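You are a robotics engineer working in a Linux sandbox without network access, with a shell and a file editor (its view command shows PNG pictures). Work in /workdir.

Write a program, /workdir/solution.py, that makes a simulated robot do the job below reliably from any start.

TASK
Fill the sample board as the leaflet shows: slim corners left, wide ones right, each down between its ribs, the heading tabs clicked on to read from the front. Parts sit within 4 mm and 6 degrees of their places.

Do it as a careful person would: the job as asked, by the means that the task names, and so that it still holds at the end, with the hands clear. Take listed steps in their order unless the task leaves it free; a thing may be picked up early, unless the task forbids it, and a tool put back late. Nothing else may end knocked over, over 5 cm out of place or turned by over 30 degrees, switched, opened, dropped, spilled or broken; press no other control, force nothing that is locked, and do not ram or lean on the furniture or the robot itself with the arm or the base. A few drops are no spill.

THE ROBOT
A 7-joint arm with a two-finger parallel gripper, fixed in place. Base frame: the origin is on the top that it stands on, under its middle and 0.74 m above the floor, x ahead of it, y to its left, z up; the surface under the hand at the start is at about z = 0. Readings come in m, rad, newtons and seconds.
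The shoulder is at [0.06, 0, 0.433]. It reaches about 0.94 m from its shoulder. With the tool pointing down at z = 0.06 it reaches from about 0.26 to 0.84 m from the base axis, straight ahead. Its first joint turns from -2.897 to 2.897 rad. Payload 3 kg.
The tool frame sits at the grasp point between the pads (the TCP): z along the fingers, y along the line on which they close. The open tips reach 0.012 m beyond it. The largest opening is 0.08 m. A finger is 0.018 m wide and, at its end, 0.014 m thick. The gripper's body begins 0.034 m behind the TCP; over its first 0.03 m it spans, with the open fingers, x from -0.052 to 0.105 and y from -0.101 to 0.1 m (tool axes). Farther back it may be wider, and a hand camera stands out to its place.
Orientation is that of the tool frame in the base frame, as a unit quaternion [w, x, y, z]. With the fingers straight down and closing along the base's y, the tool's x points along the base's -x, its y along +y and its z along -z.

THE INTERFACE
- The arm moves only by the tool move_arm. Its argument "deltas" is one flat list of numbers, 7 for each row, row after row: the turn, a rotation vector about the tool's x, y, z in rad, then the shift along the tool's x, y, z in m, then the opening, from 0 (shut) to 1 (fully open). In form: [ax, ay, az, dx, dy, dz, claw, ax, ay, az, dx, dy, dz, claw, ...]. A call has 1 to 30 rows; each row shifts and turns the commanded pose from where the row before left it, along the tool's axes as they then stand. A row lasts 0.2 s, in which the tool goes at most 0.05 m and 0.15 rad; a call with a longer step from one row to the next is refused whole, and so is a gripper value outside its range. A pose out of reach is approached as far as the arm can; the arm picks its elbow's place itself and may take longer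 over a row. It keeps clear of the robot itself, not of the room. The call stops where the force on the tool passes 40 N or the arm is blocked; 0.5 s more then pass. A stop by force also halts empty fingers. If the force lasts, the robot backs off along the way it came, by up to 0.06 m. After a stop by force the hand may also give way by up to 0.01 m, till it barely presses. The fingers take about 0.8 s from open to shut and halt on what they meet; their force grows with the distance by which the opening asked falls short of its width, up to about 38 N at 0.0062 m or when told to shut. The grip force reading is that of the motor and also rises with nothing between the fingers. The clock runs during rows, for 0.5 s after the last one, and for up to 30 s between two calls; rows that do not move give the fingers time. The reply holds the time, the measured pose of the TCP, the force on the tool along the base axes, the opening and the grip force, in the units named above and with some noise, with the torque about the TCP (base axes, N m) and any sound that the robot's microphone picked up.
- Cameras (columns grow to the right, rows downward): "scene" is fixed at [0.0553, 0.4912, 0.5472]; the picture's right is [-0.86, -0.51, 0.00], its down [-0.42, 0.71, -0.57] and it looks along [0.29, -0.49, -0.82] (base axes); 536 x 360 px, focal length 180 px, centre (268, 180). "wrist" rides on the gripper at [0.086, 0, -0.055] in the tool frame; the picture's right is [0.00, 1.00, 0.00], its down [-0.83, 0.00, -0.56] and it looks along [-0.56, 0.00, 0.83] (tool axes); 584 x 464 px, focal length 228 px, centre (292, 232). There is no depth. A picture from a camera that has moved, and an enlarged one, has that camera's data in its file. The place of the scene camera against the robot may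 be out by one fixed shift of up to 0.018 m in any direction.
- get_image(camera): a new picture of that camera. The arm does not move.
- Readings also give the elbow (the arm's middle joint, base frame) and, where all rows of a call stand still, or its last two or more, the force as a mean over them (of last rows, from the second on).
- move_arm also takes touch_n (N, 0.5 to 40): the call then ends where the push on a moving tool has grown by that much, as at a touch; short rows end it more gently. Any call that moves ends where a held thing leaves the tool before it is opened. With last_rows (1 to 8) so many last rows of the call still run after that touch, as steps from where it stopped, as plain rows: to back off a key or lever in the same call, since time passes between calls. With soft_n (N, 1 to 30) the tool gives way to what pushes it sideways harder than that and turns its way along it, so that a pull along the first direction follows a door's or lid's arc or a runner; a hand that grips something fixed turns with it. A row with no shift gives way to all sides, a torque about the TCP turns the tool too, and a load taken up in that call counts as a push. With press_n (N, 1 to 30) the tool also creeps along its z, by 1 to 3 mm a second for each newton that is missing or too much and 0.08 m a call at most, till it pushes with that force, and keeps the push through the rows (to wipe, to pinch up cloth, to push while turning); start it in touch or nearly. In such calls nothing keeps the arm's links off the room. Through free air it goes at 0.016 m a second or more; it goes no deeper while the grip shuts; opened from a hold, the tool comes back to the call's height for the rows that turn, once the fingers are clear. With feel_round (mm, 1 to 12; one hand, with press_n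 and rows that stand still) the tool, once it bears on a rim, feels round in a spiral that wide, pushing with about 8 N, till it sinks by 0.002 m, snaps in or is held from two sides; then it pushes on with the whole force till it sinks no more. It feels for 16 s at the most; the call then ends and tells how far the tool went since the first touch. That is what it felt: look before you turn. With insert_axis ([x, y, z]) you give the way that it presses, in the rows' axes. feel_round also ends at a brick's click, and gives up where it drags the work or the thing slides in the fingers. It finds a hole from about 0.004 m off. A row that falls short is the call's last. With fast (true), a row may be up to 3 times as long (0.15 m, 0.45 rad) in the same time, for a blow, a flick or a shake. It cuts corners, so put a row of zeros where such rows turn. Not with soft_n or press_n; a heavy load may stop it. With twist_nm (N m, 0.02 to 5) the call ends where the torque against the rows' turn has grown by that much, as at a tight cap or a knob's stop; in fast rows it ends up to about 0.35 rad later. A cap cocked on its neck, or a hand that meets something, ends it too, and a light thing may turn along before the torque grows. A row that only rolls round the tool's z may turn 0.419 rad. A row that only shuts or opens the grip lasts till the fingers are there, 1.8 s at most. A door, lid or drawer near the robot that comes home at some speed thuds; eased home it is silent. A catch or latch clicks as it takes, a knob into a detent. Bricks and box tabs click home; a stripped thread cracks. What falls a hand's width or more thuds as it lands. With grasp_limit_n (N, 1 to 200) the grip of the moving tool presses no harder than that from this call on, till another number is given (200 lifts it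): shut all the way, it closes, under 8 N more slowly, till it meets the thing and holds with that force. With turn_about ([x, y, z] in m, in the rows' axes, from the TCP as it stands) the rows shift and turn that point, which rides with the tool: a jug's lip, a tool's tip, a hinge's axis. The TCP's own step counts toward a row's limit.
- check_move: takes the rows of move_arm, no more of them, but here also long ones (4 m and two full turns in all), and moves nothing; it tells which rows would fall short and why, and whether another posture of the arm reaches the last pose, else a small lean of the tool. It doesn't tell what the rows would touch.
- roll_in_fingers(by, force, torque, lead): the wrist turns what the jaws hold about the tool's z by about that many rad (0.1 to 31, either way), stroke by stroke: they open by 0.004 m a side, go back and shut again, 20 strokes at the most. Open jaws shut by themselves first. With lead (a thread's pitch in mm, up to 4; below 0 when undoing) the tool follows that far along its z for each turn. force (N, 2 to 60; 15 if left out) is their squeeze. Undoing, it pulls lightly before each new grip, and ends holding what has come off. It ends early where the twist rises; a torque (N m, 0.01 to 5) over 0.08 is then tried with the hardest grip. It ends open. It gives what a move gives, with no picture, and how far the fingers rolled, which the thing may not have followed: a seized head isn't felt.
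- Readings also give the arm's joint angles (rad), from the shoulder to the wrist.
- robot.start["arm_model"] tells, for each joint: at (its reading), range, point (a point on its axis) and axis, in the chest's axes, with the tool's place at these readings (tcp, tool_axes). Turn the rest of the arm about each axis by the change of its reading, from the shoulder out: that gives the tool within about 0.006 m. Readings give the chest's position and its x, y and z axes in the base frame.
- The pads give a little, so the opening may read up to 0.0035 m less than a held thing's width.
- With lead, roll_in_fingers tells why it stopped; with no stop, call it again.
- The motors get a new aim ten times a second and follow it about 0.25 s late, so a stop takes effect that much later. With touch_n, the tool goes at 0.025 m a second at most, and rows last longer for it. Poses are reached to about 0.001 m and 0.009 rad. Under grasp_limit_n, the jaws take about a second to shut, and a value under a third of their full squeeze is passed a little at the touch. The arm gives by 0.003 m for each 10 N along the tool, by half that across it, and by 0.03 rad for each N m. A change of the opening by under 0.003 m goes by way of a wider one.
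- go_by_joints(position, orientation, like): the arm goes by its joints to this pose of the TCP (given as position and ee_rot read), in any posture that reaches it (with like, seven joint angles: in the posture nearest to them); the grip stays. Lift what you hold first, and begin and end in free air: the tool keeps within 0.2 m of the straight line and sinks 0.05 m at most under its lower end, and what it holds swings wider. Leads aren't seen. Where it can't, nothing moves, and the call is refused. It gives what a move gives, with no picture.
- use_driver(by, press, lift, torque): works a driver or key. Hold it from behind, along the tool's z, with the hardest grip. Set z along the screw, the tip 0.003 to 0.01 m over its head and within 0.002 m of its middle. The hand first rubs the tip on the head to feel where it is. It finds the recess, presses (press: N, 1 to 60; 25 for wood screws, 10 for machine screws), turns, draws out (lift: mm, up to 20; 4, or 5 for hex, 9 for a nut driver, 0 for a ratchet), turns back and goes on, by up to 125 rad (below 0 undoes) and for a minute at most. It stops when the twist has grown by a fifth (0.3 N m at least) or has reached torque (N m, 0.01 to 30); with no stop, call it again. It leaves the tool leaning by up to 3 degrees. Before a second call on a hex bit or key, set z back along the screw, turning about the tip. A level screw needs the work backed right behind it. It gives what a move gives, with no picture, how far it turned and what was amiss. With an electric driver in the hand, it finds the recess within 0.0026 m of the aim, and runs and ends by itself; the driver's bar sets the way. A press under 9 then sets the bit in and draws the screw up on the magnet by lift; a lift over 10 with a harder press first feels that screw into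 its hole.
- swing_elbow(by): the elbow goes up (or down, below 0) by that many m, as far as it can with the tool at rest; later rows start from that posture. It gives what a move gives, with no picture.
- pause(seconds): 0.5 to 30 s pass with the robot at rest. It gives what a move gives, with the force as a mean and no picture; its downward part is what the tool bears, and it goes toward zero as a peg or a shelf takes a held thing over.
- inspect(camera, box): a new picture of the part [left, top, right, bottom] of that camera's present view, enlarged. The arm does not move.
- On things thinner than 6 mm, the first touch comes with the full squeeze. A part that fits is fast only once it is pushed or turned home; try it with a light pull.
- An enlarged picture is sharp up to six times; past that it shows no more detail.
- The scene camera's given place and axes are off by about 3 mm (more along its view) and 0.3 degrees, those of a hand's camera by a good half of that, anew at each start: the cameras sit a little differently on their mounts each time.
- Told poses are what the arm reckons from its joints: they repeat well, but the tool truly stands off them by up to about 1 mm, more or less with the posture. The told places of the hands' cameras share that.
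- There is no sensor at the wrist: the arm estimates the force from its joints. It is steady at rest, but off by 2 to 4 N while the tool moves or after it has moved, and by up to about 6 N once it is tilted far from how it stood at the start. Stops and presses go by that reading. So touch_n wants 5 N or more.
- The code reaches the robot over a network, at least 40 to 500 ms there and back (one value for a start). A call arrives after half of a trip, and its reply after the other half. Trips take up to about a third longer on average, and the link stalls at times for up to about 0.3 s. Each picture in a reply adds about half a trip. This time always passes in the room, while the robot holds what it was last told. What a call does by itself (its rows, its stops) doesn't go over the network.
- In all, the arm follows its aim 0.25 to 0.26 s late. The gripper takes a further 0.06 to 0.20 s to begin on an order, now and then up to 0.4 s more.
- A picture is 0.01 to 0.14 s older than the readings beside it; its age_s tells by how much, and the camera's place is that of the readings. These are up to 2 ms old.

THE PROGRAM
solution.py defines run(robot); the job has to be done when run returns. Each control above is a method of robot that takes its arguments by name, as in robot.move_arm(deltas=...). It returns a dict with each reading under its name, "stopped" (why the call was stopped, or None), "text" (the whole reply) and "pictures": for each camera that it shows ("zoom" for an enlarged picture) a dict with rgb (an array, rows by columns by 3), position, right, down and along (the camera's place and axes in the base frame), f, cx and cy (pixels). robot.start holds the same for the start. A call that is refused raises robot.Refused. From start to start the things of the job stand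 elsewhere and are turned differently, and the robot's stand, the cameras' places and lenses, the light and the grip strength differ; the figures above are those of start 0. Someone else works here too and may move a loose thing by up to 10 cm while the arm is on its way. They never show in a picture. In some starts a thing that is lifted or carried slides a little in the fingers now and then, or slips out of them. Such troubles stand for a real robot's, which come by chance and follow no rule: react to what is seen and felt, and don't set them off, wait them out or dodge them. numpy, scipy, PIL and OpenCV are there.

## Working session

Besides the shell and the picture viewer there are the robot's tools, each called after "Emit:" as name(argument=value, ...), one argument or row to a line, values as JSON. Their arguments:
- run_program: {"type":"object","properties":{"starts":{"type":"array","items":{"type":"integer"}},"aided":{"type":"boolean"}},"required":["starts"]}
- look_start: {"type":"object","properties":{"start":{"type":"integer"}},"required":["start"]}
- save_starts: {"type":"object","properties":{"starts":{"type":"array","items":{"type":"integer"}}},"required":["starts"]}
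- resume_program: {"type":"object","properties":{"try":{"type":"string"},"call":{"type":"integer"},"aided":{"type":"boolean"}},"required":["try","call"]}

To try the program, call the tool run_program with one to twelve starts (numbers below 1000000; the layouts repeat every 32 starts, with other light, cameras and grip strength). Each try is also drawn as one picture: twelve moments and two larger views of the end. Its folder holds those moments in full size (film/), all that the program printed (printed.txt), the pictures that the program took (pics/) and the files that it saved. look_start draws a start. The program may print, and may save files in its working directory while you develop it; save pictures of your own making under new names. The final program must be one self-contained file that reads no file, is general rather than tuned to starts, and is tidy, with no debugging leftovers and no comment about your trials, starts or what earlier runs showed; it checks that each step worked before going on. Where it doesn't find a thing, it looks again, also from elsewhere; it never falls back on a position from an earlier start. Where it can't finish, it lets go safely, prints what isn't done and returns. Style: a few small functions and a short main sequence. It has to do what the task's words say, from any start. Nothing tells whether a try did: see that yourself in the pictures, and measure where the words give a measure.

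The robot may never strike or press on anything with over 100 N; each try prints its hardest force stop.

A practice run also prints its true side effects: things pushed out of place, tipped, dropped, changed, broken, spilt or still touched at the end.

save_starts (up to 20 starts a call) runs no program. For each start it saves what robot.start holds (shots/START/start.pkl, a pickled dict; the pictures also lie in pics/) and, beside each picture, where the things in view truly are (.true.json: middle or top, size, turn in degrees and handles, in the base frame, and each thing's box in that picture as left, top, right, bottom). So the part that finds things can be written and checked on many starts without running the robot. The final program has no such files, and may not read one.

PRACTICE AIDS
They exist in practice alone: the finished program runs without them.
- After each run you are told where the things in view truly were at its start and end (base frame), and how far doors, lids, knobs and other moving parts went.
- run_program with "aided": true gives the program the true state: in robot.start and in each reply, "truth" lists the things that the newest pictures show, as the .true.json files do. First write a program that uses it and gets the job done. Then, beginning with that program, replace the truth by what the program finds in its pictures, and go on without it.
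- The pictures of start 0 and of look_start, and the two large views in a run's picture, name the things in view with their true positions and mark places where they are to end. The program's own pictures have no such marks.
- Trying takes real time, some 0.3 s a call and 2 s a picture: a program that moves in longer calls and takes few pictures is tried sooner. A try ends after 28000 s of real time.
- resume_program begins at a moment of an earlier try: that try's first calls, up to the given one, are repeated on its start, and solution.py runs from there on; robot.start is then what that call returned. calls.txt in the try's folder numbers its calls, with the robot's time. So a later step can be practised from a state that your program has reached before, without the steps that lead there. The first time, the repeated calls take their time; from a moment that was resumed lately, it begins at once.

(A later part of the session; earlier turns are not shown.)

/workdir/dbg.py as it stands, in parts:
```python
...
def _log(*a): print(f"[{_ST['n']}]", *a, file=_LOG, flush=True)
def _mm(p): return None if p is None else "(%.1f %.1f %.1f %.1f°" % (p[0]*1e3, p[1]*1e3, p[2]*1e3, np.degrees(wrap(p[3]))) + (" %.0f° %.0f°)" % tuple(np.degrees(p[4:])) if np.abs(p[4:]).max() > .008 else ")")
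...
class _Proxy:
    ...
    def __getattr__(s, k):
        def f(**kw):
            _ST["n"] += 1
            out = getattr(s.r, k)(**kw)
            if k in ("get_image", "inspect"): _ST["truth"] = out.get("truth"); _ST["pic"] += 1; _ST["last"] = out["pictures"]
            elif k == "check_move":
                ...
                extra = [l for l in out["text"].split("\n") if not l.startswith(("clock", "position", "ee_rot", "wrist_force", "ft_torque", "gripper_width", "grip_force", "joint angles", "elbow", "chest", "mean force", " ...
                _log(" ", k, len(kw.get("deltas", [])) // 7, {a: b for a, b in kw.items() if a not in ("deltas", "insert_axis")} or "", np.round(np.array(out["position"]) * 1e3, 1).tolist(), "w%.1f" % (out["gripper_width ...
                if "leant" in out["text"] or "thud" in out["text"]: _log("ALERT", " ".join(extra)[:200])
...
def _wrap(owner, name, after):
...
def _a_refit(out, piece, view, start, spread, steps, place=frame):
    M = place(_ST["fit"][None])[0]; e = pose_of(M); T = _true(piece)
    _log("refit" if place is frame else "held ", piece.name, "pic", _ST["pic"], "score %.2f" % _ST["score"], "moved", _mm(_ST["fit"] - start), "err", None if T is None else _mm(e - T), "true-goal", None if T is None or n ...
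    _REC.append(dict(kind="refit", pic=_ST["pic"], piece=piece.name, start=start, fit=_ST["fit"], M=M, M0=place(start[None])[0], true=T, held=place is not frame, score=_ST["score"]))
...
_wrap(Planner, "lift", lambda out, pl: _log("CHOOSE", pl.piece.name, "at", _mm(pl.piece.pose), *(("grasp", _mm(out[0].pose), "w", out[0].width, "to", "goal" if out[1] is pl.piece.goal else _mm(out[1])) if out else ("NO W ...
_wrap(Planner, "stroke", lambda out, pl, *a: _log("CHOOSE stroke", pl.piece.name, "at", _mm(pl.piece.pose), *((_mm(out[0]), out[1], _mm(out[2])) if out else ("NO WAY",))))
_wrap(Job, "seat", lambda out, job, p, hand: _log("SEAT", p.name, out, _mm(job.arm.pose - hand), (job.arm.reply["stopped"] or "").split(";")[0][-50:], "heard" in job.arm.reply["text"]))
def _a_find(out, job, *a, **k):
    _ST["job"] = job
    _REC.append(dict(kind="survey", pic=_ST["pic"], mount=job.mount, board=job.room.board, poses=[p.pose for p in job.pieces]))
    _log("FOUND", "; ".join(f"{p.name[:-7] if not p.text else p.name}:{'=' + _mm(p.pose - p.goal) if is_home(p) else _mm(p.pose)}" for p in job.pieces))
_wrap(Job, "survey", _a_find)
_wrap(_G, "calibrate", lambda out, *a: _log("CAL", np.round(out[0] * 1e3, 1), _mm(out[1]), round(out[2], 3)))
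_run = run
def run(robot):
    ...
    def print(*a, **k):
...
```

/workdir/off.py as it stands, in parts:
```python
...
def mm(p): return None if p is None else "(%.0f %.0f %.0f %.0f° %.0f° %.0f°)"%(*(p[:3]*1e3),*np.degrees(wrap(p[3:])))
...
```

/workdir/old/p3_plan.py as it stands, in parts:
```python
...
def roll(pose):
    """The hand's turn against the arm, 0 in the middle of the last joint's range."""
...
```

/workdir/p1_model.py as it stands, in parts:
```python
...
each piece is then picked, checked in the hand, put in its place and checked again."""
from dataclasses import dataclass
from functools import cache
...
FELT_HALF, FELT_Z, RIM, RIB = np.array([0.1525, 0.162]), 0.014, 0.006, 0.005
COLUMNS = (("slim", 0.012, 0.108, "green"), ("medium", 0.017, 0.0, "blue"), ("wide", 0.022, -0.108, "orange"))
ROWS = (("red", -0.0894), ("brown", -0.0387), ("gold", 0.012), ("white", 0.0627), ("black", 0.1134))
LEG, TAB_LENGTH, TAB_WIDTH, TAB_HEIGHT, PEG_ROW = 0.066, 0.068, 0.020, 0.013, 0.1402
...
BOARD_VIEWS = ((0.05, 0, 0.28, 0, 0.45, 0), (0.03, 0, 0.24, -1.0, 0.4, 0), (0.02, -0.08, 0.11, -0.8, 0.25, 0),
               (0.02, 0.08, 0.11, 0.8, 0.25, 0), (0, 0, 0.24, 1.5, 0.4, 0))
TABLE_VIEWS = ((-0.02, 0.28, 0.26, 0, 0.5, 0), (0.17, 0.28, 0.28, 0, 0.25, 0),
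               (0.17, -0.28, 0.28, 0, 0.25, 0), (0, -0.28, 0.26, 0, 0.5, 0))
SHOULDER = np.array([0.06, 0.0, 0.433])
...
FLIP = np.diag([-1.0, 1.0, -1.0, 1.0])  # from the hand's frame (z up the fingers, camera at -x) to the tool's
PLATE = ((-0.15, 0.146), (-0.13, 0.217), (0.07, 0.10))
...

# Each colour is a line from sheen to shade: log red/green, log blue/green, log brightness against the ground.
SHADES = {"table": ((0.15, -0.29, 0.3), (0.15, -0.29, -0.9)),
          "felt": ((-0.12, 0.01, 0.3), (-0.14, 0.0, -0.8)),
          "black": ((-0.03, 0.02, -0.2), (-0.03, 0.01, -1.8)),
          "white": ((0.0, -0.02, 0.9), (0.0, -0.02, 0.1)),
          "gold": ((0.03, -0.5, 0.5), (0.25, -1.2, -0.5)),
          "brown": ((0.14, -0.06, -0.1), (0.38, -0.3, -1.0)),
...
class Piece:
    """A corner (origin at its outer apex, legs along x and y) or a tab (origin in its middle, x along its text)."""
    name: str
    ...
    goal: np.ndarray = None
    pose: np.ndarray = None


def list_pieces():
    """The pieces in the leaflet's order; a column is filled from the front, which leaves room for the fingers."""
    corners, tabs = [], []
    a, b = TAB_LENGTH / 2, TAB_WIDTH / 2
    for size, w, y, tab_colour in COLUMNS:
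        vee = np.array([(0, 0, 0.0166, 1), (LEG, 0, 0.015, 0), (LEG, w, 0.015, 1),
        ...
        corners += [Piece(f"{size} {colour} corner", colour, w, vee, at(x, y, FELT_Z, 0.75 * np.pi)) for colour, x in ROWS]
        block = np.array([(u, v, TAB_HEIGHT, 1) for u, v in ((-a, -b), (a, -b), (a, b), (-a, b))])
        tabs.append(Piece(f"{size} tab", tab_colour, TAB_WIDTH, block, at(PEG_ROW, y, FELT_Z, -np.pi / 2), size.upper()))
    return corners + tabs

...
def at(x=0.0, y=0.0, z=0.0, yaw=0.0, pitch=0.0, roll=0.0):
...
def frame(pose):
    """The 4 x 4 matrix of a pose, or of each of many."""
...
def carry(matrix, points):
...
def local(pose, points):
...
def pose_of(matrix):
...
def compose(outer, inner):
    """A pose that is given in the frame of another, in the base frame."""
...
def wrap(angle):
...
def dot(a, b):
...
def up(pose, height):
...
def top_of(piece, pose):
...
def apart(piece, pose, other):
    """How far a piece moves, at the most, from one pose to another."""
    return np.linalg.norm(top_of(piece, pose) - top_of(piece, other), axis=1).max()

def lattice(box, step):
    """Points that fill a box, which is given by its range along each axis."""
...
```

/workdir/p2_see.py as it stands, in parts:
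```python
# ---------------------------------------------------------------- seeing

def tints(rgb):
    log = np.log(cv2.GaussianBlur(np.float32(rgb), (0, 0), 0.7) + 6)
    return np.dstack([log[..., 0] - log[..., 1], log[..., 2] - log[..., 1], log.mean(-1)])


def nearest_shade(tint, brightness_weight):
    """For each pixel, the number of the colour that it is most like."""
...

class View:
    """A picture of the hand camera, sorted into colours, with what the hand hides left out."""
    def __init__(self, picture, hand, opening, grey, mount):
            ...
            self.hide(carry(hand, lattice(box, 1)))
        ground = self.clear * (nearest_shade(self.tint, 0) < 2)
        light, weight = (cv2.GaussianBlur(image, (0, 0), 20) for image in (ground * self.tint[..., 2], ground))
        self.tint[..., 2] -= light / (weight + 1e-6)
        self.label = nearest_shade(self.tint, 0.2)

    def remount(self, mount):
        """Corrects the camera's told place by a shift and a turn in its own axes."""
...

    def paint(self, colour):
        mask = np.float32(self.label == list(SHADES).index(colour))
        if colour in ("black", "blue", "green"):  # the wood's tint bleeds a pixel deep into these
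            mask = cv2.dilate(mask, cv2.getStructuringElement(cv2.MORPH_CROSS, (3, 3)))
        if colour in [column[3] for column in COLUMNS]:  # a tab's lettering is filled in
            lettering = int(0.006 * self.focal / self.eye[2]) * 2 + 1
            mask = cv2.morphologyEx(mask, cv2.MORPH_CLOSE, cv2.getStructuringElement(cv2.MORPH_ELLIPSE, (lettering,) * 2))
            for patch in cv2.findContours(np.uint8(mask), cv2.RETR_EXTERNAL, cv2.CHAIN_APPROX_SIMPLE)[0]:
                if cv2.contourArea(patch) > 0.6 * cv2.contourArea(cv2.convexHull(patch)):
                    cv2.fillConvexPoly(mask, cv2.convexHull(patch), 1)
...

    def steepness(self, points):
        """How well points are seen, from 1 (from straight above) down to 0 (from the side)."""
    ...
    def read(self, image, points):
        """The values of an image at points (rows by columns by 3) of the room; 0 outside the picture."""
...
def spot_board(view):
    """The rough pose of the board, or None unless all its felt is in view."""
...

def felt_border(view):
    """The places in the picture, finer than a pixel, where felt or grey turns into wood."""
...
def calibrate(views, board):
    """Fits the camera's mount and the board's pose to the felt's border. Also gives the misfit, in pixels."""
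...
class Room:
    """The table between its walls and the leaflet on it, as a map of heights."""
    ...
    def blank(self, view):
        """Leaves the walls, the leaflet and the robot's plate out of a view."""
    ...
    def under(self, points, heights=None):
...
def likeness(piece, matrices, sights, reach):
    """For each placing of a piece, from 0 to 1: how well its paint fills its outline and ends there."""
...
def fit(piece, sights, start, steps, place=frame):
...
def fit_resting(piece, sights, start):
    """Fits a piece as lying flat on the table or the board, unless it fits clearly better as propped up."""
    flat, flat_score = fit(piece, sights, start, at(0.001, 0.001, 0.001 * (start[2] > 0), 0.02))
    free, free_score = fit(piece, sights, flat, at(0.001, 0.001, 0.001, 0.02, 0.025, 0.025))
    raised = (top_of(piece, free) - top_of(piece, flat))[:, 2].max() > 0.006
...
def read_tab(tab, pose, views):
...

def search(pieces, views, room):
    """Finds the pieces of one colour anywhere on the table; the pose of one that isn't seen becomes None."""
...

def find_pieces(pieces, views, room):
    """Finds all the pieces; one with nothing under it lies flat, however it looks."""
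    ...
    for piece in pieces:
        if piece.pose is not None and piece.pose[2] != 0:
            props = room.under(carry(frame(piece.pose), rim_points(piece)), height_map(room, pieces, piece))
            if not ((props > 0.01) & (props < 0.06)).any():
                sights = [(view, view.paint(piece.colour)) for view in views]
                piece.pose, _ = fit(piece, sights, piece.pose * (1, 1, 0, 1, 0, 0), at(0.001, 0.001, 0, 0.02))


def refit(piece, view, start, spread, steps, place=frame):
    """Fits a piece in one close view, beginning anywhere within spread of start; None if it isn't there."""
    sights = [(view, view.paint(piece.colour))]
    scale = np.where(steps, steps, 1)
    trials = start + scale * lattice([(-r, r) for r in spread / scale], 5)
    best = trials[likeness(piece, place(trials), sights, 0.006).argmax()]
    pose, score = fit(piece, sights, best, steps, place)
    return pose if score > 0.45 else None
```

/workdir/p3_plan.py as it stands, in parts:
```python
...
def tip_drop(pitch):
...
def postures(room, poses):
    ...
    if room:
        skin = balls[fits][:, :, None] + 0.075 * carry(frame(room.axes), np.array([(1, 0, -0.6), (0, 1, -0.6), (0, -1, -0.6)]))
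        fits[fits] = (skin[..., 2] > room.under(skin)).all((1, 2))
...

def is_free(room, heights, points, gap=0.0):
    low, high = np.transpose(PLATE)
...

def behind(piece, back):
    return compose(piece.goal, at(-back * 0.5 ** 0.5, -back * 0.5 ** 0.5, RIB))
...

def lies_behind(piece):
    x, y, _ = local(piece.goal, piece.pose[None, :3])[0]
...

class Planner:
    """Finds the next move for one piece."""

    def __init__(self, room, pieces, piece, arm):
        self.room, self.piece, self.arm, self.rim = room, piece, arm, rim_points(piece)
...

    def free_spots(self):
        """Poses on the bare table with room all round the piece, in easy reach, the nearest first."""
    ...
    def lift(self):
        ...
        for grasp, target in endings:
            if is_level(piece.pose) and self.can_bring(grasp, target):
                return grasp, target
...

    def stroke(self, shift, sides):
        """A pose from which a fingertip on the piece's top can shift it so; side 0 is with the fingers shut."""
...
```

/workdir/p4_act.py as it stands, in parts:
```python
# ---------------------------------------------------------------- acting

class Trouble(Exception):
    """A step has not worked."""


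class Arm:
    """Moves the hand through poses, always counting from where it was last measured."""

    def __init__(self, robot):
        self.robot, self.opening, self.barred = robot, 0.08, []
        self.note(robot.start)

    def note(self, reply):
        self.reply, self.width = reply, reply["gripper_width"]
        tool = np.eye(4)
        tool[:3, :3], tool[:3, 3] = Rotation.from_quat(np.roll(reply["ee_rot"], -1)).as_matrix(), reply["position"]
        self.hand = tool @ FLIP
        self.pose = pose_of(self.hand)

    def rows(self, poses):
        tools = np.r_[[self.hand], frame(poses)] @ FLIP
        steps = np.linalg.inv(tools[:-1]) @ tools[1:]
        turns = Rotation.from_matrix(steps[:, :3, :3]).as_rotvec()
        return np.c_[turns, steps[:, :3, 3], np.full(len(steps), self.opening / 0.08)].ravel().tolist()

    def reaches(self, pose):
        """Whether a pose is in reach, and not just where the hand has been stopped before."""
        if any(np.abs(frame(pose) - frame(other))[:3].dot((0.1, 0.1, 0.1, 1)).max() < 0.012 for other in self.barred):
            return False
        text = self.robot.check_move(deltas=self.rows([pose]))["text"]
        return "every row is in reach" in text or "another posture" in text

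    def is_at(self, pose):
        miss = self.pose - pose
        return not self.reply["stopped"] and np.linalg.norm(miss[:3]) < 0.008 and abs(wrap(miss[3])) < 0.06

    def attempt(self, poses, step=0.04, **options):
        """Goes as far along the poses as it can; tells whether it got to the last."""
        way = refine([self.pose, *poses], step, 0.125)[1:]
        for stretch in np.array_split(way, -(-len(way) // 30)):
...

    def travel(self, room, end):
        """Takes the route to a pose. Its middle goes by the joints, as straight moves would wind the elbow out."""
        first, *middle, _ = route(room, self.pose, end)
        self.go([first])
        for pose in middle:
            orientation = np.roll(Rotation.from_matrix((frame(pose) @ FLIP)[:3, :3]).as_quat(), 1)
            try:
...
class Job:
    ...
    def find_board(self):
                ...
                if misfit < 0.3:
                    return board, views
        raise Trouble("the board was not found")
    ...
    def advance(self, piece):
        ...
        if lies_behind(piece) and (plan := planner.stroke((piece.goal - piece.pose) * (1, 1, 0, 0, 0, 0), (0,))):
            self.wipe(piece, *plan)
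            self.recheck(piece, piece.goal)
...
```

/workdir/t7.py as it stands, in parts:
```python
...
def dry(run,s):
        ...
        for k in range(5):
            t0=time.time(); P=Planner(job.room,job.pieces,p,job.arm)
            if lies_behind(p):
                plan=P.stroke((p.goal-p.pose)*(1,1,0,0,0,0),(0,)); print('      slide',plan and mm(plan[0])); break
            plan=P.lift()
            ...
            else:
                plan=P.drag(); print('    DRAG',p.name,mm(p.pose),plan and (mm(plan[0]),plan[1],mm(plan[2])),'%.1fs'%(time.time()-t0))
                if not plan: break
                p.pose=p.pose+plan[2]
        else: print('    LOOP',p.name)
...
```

```bash
cd /workdir && cp p2_see.py old/p2_c.py && cp p3_plan.py old/p3_c.py && cp p4_act.py old/p4_c.py && python - <<'EOF'
def edit(path, *pairs):
    s=open(path).read()
    for old,new in pairs:
        if isinstance(old,tuple): old=s[s.index(old[0]):(s.index(old[1],s.index(old[0])) if old[1] else None)]
        assert old in s, old
        s=s.replace(old,new)
    open(path,'w').write(s)
open('ed.py','w').write('''def edit(path, *pairs):
    s=open(path).read()
    for old,new in pairs:
        if isinstance(old,tuple): old=s[s.index(old[0]):(s.index(old[1],s.index(old[0])) if old[1] else None)]
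        assert old in s, old
        s=s.replace(old,new)
    open(path,'w').write(s)
''')
edit('p1_model.py',
 ('''    pose: np.ndarray = None
''','''    pose: np.ndarray = None
    seated: bool = False  # it was felt to go home and is seen there
'''),
 ('''def list_pieces():''','''def slab(half_x, half_y, height):
    return np.array([(u * half_x, v * half_y, height, 1) for u, v in ((-1, -1), (1, -1), (1, 1), (-1, 1))])


def list_pieces():'''),
 ('''    a, b = TAB_LENGTH / 2, TAB_WIDTH / 2
''','''    block = slab(TAB_LENGTH / 2, TAB_WIDTH / 2, TAB_HEIGHT)
'''),
 ('''        block = np.array([(u, v, TAB_HEIGHT, 1) for u, v in ((-a, -b), (a, -b), (a, b), (-a, b))])
''',''),
 ('''    """How far a piece moves, at the most, from one pose to another."""
    return np.linalg.norm(top_of(piece, pose) - top_of(piece, other), axis=1).max()''','''    """How far a piece moves sideways, at the most, from one pose to another."""
    return np.linalg.norm((top_of(piece, pose) - top_of(piece, other))[:, :2], axis=1).max()'''),
 ('''# Each colour is a line''','''TAB_COLOURS = [column[3] for column in COLUMNS]

# Each colour is a line'''),
)
edit('p2_see.py',
 (('def nearest_shade(','class View'),'''def shade_gaps(tint, brightness_weight):
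    """For each colour, how unlike it each pixel is."""
    weight = np.float32([1, 1, brightness_weight])
    gaps = []
    for start, end in np.float32(list(SHADES.values())) * weight:
        offset, line = tint * weight - start, end - start
        share = np.clip(offset @ line / (line @ line + 1e-9), 0, 1)
        gaps.append(np.square(offset - share[..., None] * line).sum(-1))
    return np.array(gaps)


def fill_patches(mask, trim):
    """A mask with its holes and bites filled in, and without specks and lines less than trim pixels across."""
    cv2.drawContours(mask, cv2.findContours(mask, cv2.RETR_EXTERNAL, cv2.CHAIN_APPROX_SIMPLE)[0], -1, 1, cv2.FILLED)
    mask = cv2.morphologyEx(mask, cv2.MORPH_OPEN, cv2.getStructuringElement(cv2.MORPH_ELLIPSE, (trim, trim)))
    for patch in cv2.findContours(mask, cv2.RETR_EXTERNAL, cv2.CHAIN_APPROX_SIMPLE)[0]:
        if cv2.contourArea(patch) > 0.55 * cv2.contourArea(cv2.convexHull(patch)):
            cv2.fillConvexPoly(mask, cv2.convexHull(patch), 1)
    return mask


'''),
 ("(nearest_shade(self.tint, 0) < 2)","(shade_gaps(self.tint, 0).argmin(0) < 2)"),
 ("        self.label = nearest_shade(self.tint, 0.2)\n","        gaps = shade_gaps(self.tint, 0.2)\n        self.label, self.label_but_tabs = gaps.argmin(0), gaps[:-len(TAB_COLOURS)].argmin(0)\n"),
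 (('    def paint(self, colour):','    def steepness'),'''    def paint(self, colour):
        mask = np.uint8((self.label if colour in TAB_COLOURS else self.label_but_tabs) == list(SHADES).index(colour))
        if colour in ("black", "blue", "green"):  # the wood's tint bleeds a pixel deep into these
            mask = cv2.dilate(mask, cv2.getStructuringElement(cv2.MORPH_CROSS, (3, 3)))
        if colour in TAB_COLOURS:
            mask = fill_patches(mask, int(0.003 * self.focal / self.eye[2]) * 2 + 1)
        return cv2.GaussianBlur(np.float32(mask), (0, 0), 0.8)

'''),
 (('def search(','def find_pieces'),'''def is_seen_home(piece, sights):
    pose, score = fit(piece, sights, piece.goal, FLAT)
    return score > 0.3 and apart(piece, pose, piece.goal) < 0.004


def search(pieces, views, room):
    """Finds the pieces of one colour anywhere on the table; the pose of one that isn't seen becomes None."""
    sights = [(view, view.paint(pieces[0].colour)) for view in views]
    for piece in pieces:
        piece.seated = piece.seated and is_seen_home(piece, sights)
        piece.pose = piece.goal if piece.seated else None
    loose, found = [piece for piece in pieces if not piece.seated], []
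    spots = (rough for rough in likely_poses(pieces[len(pieces) // 2], sights, room)
             if not any(piece.seated and apart(piece, rough, piece.goal) < 0.02 for piece in pieces))
    for rough in islice(spots, len(loose) and len(loose) + 2):
        near = [sight for sight in sights if sight[0].read(sight[0].clear, top_of(pieces[0], rough)[None]).any()]
        found.append([fit_resting(piece, near, rough) for piece in loose])
    table = np.array([[score for _, score in fits] for fits in found]).reshape(len(found), len(loose))
    for spot, number in zip(*linear_sum_assignment(-table)):
        piece, (pose, score) = loose[number], found[spot][number]
        if score > 0.35:
            piece.pose = read_tab(piece, pose, views)[0] if piece.text else pose


'''),
 ("piece.pose * (1, 1, 0, 1, 0, 0), at(0.001, 0.001, 0, 0.02))","piece.pose * (1, 1, 0, 1, 0, 0), FLAT)"),
 ("        if piece.pose is not None and piece.pose[2] != 0:\n","        if piece.pose is not None and piece.pose[2] != 0 and not piece.seated:\n"),
 ("fit(piece, sights, start, at(0.001, 0.001, 0.001 * (start[2] > 0), 0.02))","fit(piece, sights, start, up(FLAT, 0.001 * (start[2] > 0)))"),
 ("at(0.001, 0.001, 0.001, 0.02, 0.025, 0.025))","FREE)"),
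 ("# ---------------------------------------------------------------- seeing\n","# ---------------------------------------------------------------- seeing\n\nFLAT, FREE = at(0.001, 0.001, 0, 0.02), at(0.001, 0.001, 0.001, 0.02, 0.025, 0.025)  # the steps of a fit\n\n"),
 (('def refit(',None),'''def refit(piece, view, start, spread, steps, place=frame):
    """Fits a piece in one view, beginning anywhere within spread of start."""
    sights = [(view, view.paint(piece.colour))]
    scale = np.where(steps, steps, 1)
    trials = start + scale * lattice([(-r, r) for r in spread / scale], 5)
    return fit(piece, sights, trials[likeness(piece, place(trials), sights, 0.006).argmax()], steps, place)

'''),
)
edit('p3_plan.py',
 (('def is_free(','def behind('),'''def is_free(room, heights, points):
    """Whether points lie above the heights and clear of the robot's plate and foot."""
    low, high = np.transpose(PLATE)
    in_plate = ((points > low - 0.005) & (points < high + 0.005)).all(-1)
    in_foot = (np.linalg.norm(points[..., :2] - SHOULDER[:2], axis=-1) < 0.1) & (points[..., 2] > low[2])
    return not (in_plate | in_foot | (points[..., 2] < room.under(points, heights))).any()


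def is_clear(room, heights, poses, opening, load=np.zeros((0, 3))):
    """Whether the arm, the hand and a load (points in the hand's frame) can go along these poses."""
    points = np.r_[hand_points(opening), load]
    if not is_free(room, heights, carry(frame(poses[-1]), points)):
        return False
    way = refine(poses, 0.02, 0.2)
    joints = postures(room, way) if is_free(room, heights, carry(frame(way), points)) else None
    return joints is not None and np.abs(np.diff(joints[:, 3:], axis=0)).max() < 0.7


'''),
 ("+ 0.075 * carry(frame(room.axes)","+ 0.085 * carry(frame(room.axes)"),
 (('def lies_behind(','class Planner'),'''def can_be_pushed_home(piece):
    """Whether a piece lies level at its place or, for a corner, on the rib straight behind it."""
    x, y, z = local(piece.goal, piece.pose[None, :3])[0]
    in_line = is_slidable(piece) and -0.066 < x + y < 0 and abs(x - y) < 0.01 and abs(wrap(piece.pose[3] - piece.goal[3])) < 0.15
    return z < 0.012 and (in_line or apart(piece, piece.pose, piece.goal) < 0.007)


'''),
 (('    def __init__(self, room, pieces, piece, arm):','    def free_spots'),'''    def __init__(self, room, pieces, piece, start, barred):
        self.room, self.piece, self.start, self.barred, self.rim = room, piece, start, barred, rim_points(piece)
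        self.heights, self.others = height_map(room, pieces), height_map(room, pieces, piece)
        self.can_take = cache(self.can_take)

    def is_barred(self, hand):
        return any(np.abs(frame(hand) - frame(other))[:3].dot((0.1, 0.1, 0.1, 1)).max() < 0.012 for other in self.barred)

    def way(self, start, pose, grip):
        hand = compose(pose, grip)
        return route(self.room, start, hover(hand, pose)) + [hand]

    def can_take(self, grasp):
        way = self.way(self.start, self.piece.pose, grasp.pose)
        load = local(grasp.held, self.rim if self.piece.pose[2] == 0 else self.rim[:0])
        return (is_clear(self.room, self.heights, way, grasp.opening) and not self.is_barred(way[-1])
                and is_clear(self.room, self.others, way[-3:], grasp.width, load))

    def can_hold(self, grasp, pose):
        way = self.way(self.start, pose, grasp.held)
        return (is_clear(self.room, self.others, way[-3:], grasp.opening, local(grasp.held, self.rim))
                and not self.is_barred(way[-1]))

    def can_bring(self, grasp, target):
        lifted = hover(compose(self.piece.pose, grasp.pose), self.piece.pose)
        return self.can_take(grasp) and self.can_hold(grasp, target) and is_clear(
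            self.room, self.others, [lifted] + self.way(lifted, target, grasp.held), grasp.width, local(grasp.held, self.rim))

'''),
 ("            if is_level(piece.pose) and self.can_bring(grasp, target):","            if piece.pose[2] == 0 and self.can_bring(grasp, target):  # only on the table is its height sure"),
 (('    def stroke(self',None),'''    def stroke(self, target, sides):
        """Where a fingertip on the piece's top begins and ends to wipe it to a target; side 0 is with the fingers shut."""
        piece = self.piece
        spots = [(x, 0, TAB_HEIGHT) for x in (0, 0.024, -0.024)] if piece.text else [(0.012, 0.012, 0.017)]
        turns = sorted(np.arange(-np.pi, np.pi, np.pi / 12), key=abs)
        for side, spot, pitch, turn in product(sides, spots, (0.3, 0.55, 0, 0.8), turns):
            tip = compose(at(*spot, turn - piece.slot[3]), at(0.006 * np.sin(pitch), 0.047 * side, tip_drop(pitch), 0, pitch))
            first, last = compose(piece.pose * (1, 1, 1, 1, 0, 0), tip), compose(target, tip)
            opening = 0.08 * abs(side)
            if (is_clear(self.room, self.others, [last, first], opening) and not self.is_barred(first) and is_clear(
                    self.room, self.others, route(self.room, self.start, up(first, 0.03)), opening)):
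                return first, last, opening
        return None

    def drag(self):
        """A stroke that draws a piece on the table towards the open."""
        pose = self.piece.pose
        x, y = (in_the_open(self.room, pose) - pose)[:2]
        for heading in np.arctan2(y, x) + np.array([0, 0.4, -0.4, 0.8, -0.8]):
            target = pose + 0.08 * at(np.cos(heading), np.sin(heading))
            if pose[2] == 0 and is_free(self.room, self.others, carry(frame(np.linspace(pose, target, 9)), self.rim)):
                return self.stroke(target, (0, 1, -1))
        return None

'''),
)
open('p4_act.py','w').write('''
# ---------------------------------------------------------------- acting

class Trouble(Exception):
    """A step has not worked."""


class Arm:
    """Moves the hand through poses, always counting from where it was last measured."""

    def __init__(self, robot):
        self.robot, self.opening, self.clicked = robot, 0.08, False
        self.note(robot.start)

    def note(self, reply):
        self.reply, self.width = reply, reply["gripper_width"]
        self.clicked |= "heard: snap" in reply["text"] or "heard: click" in reply["text"]
        tool = np.eye(4)
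        tool[:3, :3], tool[:3, 3] = Rotation.from_quat(np.roll(reply["ee_rot"], -1)).as_matrix(), reply["position"]
        self.hand = tool @ FLIP
        self.pose = pose_of(self.hand)

    def is_at(self, pose, gap=0.008):
        miss = self.pose - pose
        return not self.reply["stopped"] and np.linalg.norm(miss[:3]) < gap and abs(wrap(miss[3])) < 0.06

    def attempt(self, poses, step=0.04, **options):
        """Goes as far along the poses as it can."""
        way = refine([self.pose, *poses], step, 0.125)
        tools = frame(way) @ FLIP
        steps = np.linalg.inv(tools[:-1]) @ tools[1:]
        rows = np.c_[Rotation.from_matrix(steps[:, :3, :3]).as_rotvec(), steps[:, :3, 3], np.full(len(steps), self.opening / 0.08)]
        for first in range(0, len(rows), 30):
            self.note(self.robot.move_arm(deltas=rows[first:first + 30].ravel().tolist(), **options))
            if self.reply["stopped"] or "out of reach" in self.reply["text"]:
                break

    def insist(self, arrived):
        if not arrived:
            raise Trouble((self.reply["stopped"] or "the arm fell short").split(";")[0])

    def go(self, poses, **options):
        self.attempt(poses, **options)
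        if not self.reply["stopped"] and not self.is_at(poses[-1], 0.003):  # after a push, the arm has to unbend first
            self.attempt(poses[-1:], **options)
        self.insist(self.is_at(poses[-1]))

    def hop(self, room, pose):
        """Goes to a pose near by, by the joints if it can: straight moves would wind the elbow out."""
        joints = postures(room, pose[None])
        orientation = np.roll(Rotation.from_matrix((frame(pose) @ FLIP)[:3, :3]).as_quat(), 1)
        with suppress(self.robot.Refused):
            if joints is not None:
                self.note(self.robot.go_by_joints(position=pose[:3].tolist(), orientation=orientation.tolist(),
                                                  like=joints[0].tolist()))
                return self.insist(self.is_at(pose))
        return self.go([pose])

    def travel(self, room, end):
        first, *middle, last, _ = route(room, self.pose, end)
        for pose in (*refine([self.pose, first], 0.07, 0.6), *middle, *refine([last, end], 0.07, 0.6)):
            if np.abs(frame(pose) - self.hand).max() > 0.003:
                self.hop(room, pose)

    def press(self, force, shift=at()):
        """Presses straight down, slowly moving by a shift meanwhile."""
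        down = -(self.hand @ FLIP)[2, :3]
        self.attempt(np.linspace(self.pose, self.pose + shift, 5)[1:], step=0.002, press_n=force, insert_axis=down.tolist())

    def feel_for(self, level):
        """Circles outward, pressing down, till the hand sinks to a level; tells whether it did."""
        spiral = [at()] * 2 + [r * at(np.cos(a), np.sin(a)) for r, count in ((0.0017, 6), (0.0034, 12))
                               for a in np.arange(count) * 2 * np.pi / count]
        for shift in np.diff(spiral, axis=0):
            if self.pose[2] - level < 0.0018 or self.clicked:
                break
            self.press(10, shift)
        return -0.004 < self.pose[2] - level < 0.0025

    def grip(self, opening):
        self.opening = opening
        self.note(self.robot.move_arm(deltas=[0] * 6 + [opening / 0.08]))

    def release(self):
        if self.opening == 0 and self.width > 0.005:
            self.grip(min(self.width + 0.009, 0.08))


class Job:
    """What is known of the place, and the steps that are taken in it."""

    def __init__(self, robot):
        self.arm, self.room, self.pieces = Arm(robot), None, list_pieces()
        self.grey, self.mount, self.barred = None, np.zeros(6), []

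    def look(self):
        picture = self.arm.robot.get_image(camera="wrist")["pictures"]["wrist"]
        if self.grey is None:  # the gripper's grey body fills the picture's last rows
            self.grey = np.median(tints(picture["rgb"])[-10:], (0, 1))
        return View(picture, self.arm.hand, self.arm.width, self.grey, self.mount)

    def look_from(self, pose):
        """Looks from a pose, or from as little farther out as the folded arm needs."""
        gaps = (gap for gap in np.arange(0, 0.15, 0.01) if postures(self.room, outward(pose, gap - 0.015)[None]) is not None)
        self.arm.travel(self.room, outward(pose, next(gaps, 0)))
        return self.look()

    def find_board(self):
        """Finds the board from above and calibrates the camera on it; gives its pose and the views."""
        for y in (0.05, 0.18, -0.08):
            first = self.look_from(at(0.38, y, 0.34, pitch=0.45))
            board = follow_board(first, self.room.board) if self.room else spot_board(first)
            if board is not None:
                views = [first] + [self.look_from(compose(board, pose)) for pose in BOARD_VIEWS]
                self.mount, board, misfit = calibrate(views, board)
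                if misfit < 0.3:
                    return board, views
        raise Trouble("the board was not found")

    def survey(self, shift=0.0):
        """Finds the board, the room and all the pieces afresh."""
        self.arm.grip(0.08)
        board, views = self.find_board()
        views += [self.look_from(compose(board, at(shift) + pose)) for pose in TABLE_VIEWS]
        for view in views:
            view.remount(self.mount)
        self.room = Room(views, board)
        for view in views:
            self.room.blank(view)
        for piece in self.pieces:
            piece.goal = compose(board, piece.slot)
        find_pieces(self.pieces, views, self.room)

    def recheck(self, piece, expected):
        """Measures a piece from close by."""
        view = self.look()
        piece.pose, score = refit(piece, view, expected, at(0.015, 0.015, 0, 0.2), FLAT)
        if score < (0.45 if expected[2] == 0 else 0.25):
            piece.pose = None
            raise Trouble(f"the {piece.name} is not where it was")
        if piece.text:
            piece.pose, _ = read_tab(piece, piece.pose, [view])

    def pick(self, piece, grasp):
        """Takes hold of a piece and lifts it; gives False if a close look shows that a new plan is needed."""
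        planned = piece.pose
        self.arm.travel(self.room, hover(compose(planned, grasp.pose), planned), grasp.opening)
        self.recheck(piece, planned)
        if apart(piece, piece.pose, planned) > 0.008:
            return False
        hand = compose(piece.pose, grasp.pose)
        self.arm.attempt([up(hand, 0.02), hand], touch_n=8)
        self.arm.insist(np.linalg.norm((self.arm.pose - hand)[:3]) < (0.003 if planned[2] == 0 else 0.007))
        self.arm.grip(0)
        if not -0.005 < self.arm.width - grasp.width < grasp.opening - grasp.width - 0.006:
            self.arm.grip(grasp.opening)
            raise Trouble(f"the fingers missed the {piece.name}")
        self.arm.go([hover(hand, piece.pose)], step=0.015)
        return True

    def has_slid(self, piece, grasp):
        """Whether the piece is seen to sit in the fingers otherwise than it was taken."""
        in_hand = np.linalg.inv(frame(grasp.held))
        slide, score = refit(piece, self.look(), at(), at(0.015), at(0.001), lambda shifts: self.arm.hand @ frame(shifts) @ in_hand)
        return score < 0.45 or abs(slide[0]) > 0.003

    def seat(self, piece, hand):
        """Lowers the hand till the piece is in its slot or clicks onto its pegs; tells whether it went home."""
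        self.arm.clicked = False
        self.arm.attempt([up(hand, -0.0005)], step=0.0015, touch_n=8)
        sunk = self.arm.feel_for(hand[2])
        if piece.text and sunk and not self.arm.clicked:
            self.arm.press(25)
        return sunk or self.arm.clicked

    def put(self, piece, grasp, target):
        """Sets a piece down; one that will not go into its place is taken back to where it lay."""
        hand, at_home = compose(target, grasp.held), target is piece.goal
        self.arm.travel(self.room, hover(hand, target))
        slid = target[2] > 0 and self.has_slid(piece, grasp)
        if not slid:
            self.arm.attempt([up(hand, 0.011)], touch_n=8)
        missed = at_home and not slid and not self.seat(piece, hand)
        if slid or missed:
            print(f"The {piece.name} does not sit right and is taken anew.")
            self.arm.go([hover(hand, target)], step=0.015)
            target, hand, at_home = piece.pose, compose(piece.pose, grasp.pose), False
            self.arm.travel(self.room, hover(hand, target))
        if not at_home:
            self.arm.attempt([up(hand, 0.0005)], touch_n=8)
        self.arm.release()
        self.arm.go([hover(self.arm.pose, target)], step=0.015)
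        piece.seated = at_home
        self.recheck(piece, target)
        if missed or at_home and apart(piece, piece.pose, target) > 0.003:
            piece.pose = None  # the board may have crept

    def move(self, piece, grasp, target):
        """Picks and puts. A pose that can't be got to is barred from later plans, unless a piece was at fault."""
        aim = compose(piece.pose, grasp.pose)
        try:
            if self.pick(piece, grasp):
                aim = compose(target, grasp.held)
                self.put(piece, grasp, target)
        except Trouble as trouble:
            if piece.pose is not None and "left the tool" not in str(trouble):
                self.barred.append(aim)
            raise

    def wipe(self, first, last, opening):
        """Shifts a piece with a fingertip on its top."""
        self.arm.travel(self.room, up(first, 0.03), opening)
        self.arm.attempt([up(first, 0.01)])
        self.arm.attempt([up(first, -0.008)], step=0.002, touch_n=6)
        shift = (last - first) * (1, 1, 0, 1, 0, 0)
        self.arm.press(8)
        self.arm.press(8, np.r_[shift[:3], wrap(shift[3:])])

    def push_home(self, piece, first, last, opening):
        """Wipes a piece that lies at or behind its place into it."""
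        self.arm.clicked = False
        self.wipe(first, last, opening)
        piece.seated = self.seat(piece, last)
        self.arm.go([up(last, 0.03)], step=0.015)

    def advance(self, piece):
        """Makes the next move for a piece; gives False if there is none."""
        planner = Planner(self.room, self.pieces, piece, self.arm.pose, self.barred)
        if can_be_pushed_home(piece) and (stroke := planner.stroke(piece.goal, (0,))):
            self.push_home(piece, *stroke)
            if piece.seated:
                piece.pose = piece.goal
                return True
        if plan := planner.lift():
            self.move(piece, *plan)
        elif plan := planner.drag():
            self.wipe(*plan)
            self.arm.go([up(self.arm.pose, 0.03)], step=0.015)
            piece.pose = None
        return bool(plan)

    def let_go(self):
        """Sets down whatever the hand may hold, and raises the hand."""
        if self.arm.opening == 0 and self.arm.width > 0.005:
            self.arm.attempt([up(self.arm.pose, 0.016 - self.arm.pose[2])], touch_n=8)
        self.arm.release()
        self.arm.attempt([up(self.arm.pose, max(0.065 - self.arm.pose[2], 0))], step=0.015)

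    def settle(self, piece):
        """Works on a piece till it is in its place, looking round afresh after any trouble."""
        for _ in range(8):
            try:
                for shift in (0, 0.03, -0.03):
                    if piece.pose is None:
                        self.survey(shift)
                if piece.pose is None or piece.seated or not self.advance(piece):
                    return
            except Trouble as trouble:
                print(f"Trying again: {trouble}.")
                self.let_go()
                piece.pose = None


def run(robot):
    job = Job(robot)
    try:
        job.survey()
        for _ in range(3):
            job.barred.clear()
            for piece in job.pieces:
                job.settle(piece)
            job.survey()
            if all(piece.seated for piece in job.pieces):
                break
    except Trouble as trouble:
        print(f"Stopped: {trouble}.")
        job.let_go()
    left = [piece.name for piece in job.pieces if not piece.seated]
    print("Not done: " + ", ".join(left) if left else "The board is filled.")
''')
edit('p4_act.py',
 ('''    def travel(self, room, end):
        first, *middle, last, _ = route(room, self.pose, end)
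        for pose in (*refine([self.pose, first], 0.07, 0.6), *middle, *refine([last, end], 0.07, 0.6)):
            if np.abs(frame(pose) - self.hand).max() > 0.003:
                self.hop(room, pose)
''','''    def travel(self, room, end, opening=None):
        """Takes the route to a pose; the fingers take a new opening on the way, in the open."""
        first, *middle, last, _ = route(room, self.pose, end)
        for leg in (refine([self.pose, first], 0.07, 0.6), [*middle, *refine([last, end], 0.07, 0.6)]):
            for pose in leg:
                if np.abs(frame(pose) - self.hand).max() > 0.003:
                    self.hop(room, pose)
            if opening not in (None, self.opening):
                self.grip(opening)
'''),
 ("        self.arm.grip(0.08)\n        board, views","        board, views"),
 ("outward(pose, next(gaps, 0)))","outward(pose, next(gaps, 0)), 0.08)"),
 ("        self.arm.clicked = False\n        self.wipe(","        self.wipe("))
edit('p1_model.py',("from dataclasses import","from contextlib import suppress\nfrom dataclasses import"))
edit('p2_see.py',('def felt_border(','''def follow_board(view, board):
    """The rough pose of a board that was seen before, though pieces now cut its felt up; None if it is not near."""
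    felt = Piece("board", "felt", 0, slab(*FELT_HALF, 0), board)
    pose, score = refit(felt, view, up(board, FELT_Z), at(0.1, 0.1, 0, 0.3), at(0.002, 0.002, 0, 0.01))
    return up(pose, -FELT_Z) if score > 0.3 else None


def felt_border('''))
edit('dbg.py',
 ("if is_home(p) else","if p.seated else"),("'=' + _mm(p.pose - p.goal)","'='"),
 ('*((_mm(out[0]), out[1], _mm(out[2])) if out','*((_mm(out[0]), _mm(out[1]), out[2]) if out'),
 ('(job.arm.reply["stopped"] or "").split(";")[0][-50:], "heard" in job.arm.reply["text"])','job.arm.clicked)'),
 ('"true-goal", None if T is None or','"true-goal", None if T is None or piece.goal is None or'),
 ('if a not in ("deltas", "insert_axis")','if a not in ("deltas", "insert_axis", "position", "orientation", "like")'),
 ('poses=[p.pose for p in job.pieces]))','poses=[p.pose for p in job.pieces], seated=[p.seated for p in job.pieces]))'),
 ('_run = run','_wrap(Arm, "hop", lambda out, arm, room, pose: None if "go_by_joints" == _ST.get("k") else _log("  ROWS instead of joints", _ST.get("refused"))) \n_run = run'),
 ('''            out = getattr(s.r, k)(**kw)
''','''            _ST["k"] = k
            try: out = getattr(s.r, k)(**kw)
            except s.Refused as e: _log("REFUSED", k, str(e)[:150]); raise
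            if "like" in kw and np.abs(np.array(kw["like"]) - out["joint angles"]).max() > .25: _log("POSTURE", np.round(kw["like"], 2), np.round(out["joint angles"], 2))
'''))
edit('t7.py',("Planner(job.room,job.pieces,p,job.arm)","Planner(job.room,job.pieces,p,job.arm.pose,[])"),("lies_behind(p)","can_be_pushed_home(p)"),("P.stroke((p.goal-p.pose)*(1,1,0,0,0,0),(0,))","P.stroke(p.goal,(0,))"),("plan[1],mm(plan[2])","mm(plan[1]),plan[2]"),("p.pose=p.pose+plan[2]","p.pose=p.pose+plan[1]-plan[0]; p.pose[2]=0; p.pose[4:]=0"))
EOF
python t7.py 16 0 1 2 3 4 6 7 8 9 10 11 12 2>&1 | cut -c1-170
```

```text
START 0 (349 234 0 3° 0° 0°) []
START 1 (293 235 0 1° 0° 0°) []
    DRAG wide red corner (539 486 0 136° 0° 0°) ('(524 486 31 1° 17° 0°)', '(444 485 31 1° 17° 0°)', 0.0) 0.6s
    DRAG wide red corner (459 486 0 136° 0° 0°) ('(444 485 31 1° 17° 0°)', '(364 485 31 1° 17° 0°)', 0.0) 0.7s
    DRAG wide red corner (379 485 0 136° 0° 0°) ('(364 485 31 1° 17° 0°)', '(421 542 31 1° 17° 0°)', 0.0) 0.7s
    DRAG wide red corner (436 542 0 136° 0° 0°) ('(421 542 31 1° 17° 0°)', '(478 597 31 1° 17° 0°)', 0.0) 0.5s
    DRAG wide red corner (493 598 0 136° 0° 0°) ('(478 597 31 1° 17° 0°)', '(440 527 31 1° 17° 0°)', 0.0) 0.4s
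    LOOP wide red corner
    DRAG medium tab (665 531 0 -55° 0° 0°) ('(658 578 28 -175° 32° 0°)', '(578 577 28 -175° 32° 0°)', 0.08) 1.2s
START 2 (364 285 0 -3° 0° 0°) []
    DRAG medium tab (674 564 0 -92° 0° 0°) None 1.2s
START 3 (347 -163 0 -49° 0° 0°) []
START 4 (307 233 0 0° 0° 0°) []
    wide red corner (250 475 0 135° 0° 0°) grasp (33 7 21 -90° 46° 0°) -> behind 20 0.4s
      slide (222 125 50 0° 17° 0°)
START 6 (330 135 0 -1° 0° 0°) []
    wide red corner (559 406 0 139° 0° 0°) grasp (33 8 21 -90° 32° 0°) -> behind 20 0.3s
      slide (244 28 51 -31° 32° 0°)
    DRAG medium tab (677 390 0 -87° 0° 0°) ('(673 461 25 3° 0° 0°)', '(593 461 25 3° 0° 0°)', 0.08) 2.3s
START 7 (344 332 0 -1° 0° 0°) []
    DRAG medium black corner (215 89 0 128° 0° 0°) ('(201 91 32 -7° 32° 0°)', '(280 100 32 -7° 32° 0°)', 0.0) 1.3s
    wide red corner (541 586 0 137° 0° 0°) grasp (9 33 20 -180° 17° 0°) -> behind 12 0.4s
      slide (250 226 50 -1° 17° 0°)
    DRAG medium tab (610 630 0 -66° 0° 0°) ('(564 621 27 -81° 17° 0°)', '(484 620 27 -81° 17° 0°)', 0.08) 3.9s
START 8 (353 296 0 -1° 0° 0°) []
START 9 (303 249 0 1° 0° 0°) []
    wide red corner (200 500 0 136° 0° 0°) grasp (33 7 21 -90° 46° 0°) -> behind 20 0.4s
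      slide (220 140 50 1° 17° 0°)
START 10 (272 278 0 4° 0° 0°) []
    wide red corner (125 500 0 139° 0° 0°) grasp (33 1 21 -90° 32° 0°) -> behind 34 0.5s
      slide (211 166 51 4° 32° 0°)
    wide brown corner (500 689 0 131° 0° 0°) grasp (2 33 20 -180° 17° 0°) -> behind 12 0.4s
      slide (238 168 50 4° 17° 0°)
    DRAG medium tab (615 557 0 -106° 0° 0°) ('(613 604 28 179° 32° 0°)', '(533 604 28 179° 32° 0°)', 0.08) 1.0s
START 11 (335 141 0 -5° 0° 0°) []
    wide red corner (552 416 0 130° 0° 0°) grasp (33 8 21 -90° 32° 0°) -> behind 20 0.4s
      slide (243 39 51 -20° 32° 0°)
START 12 (358 35 0 4° 0° 0°) []
```

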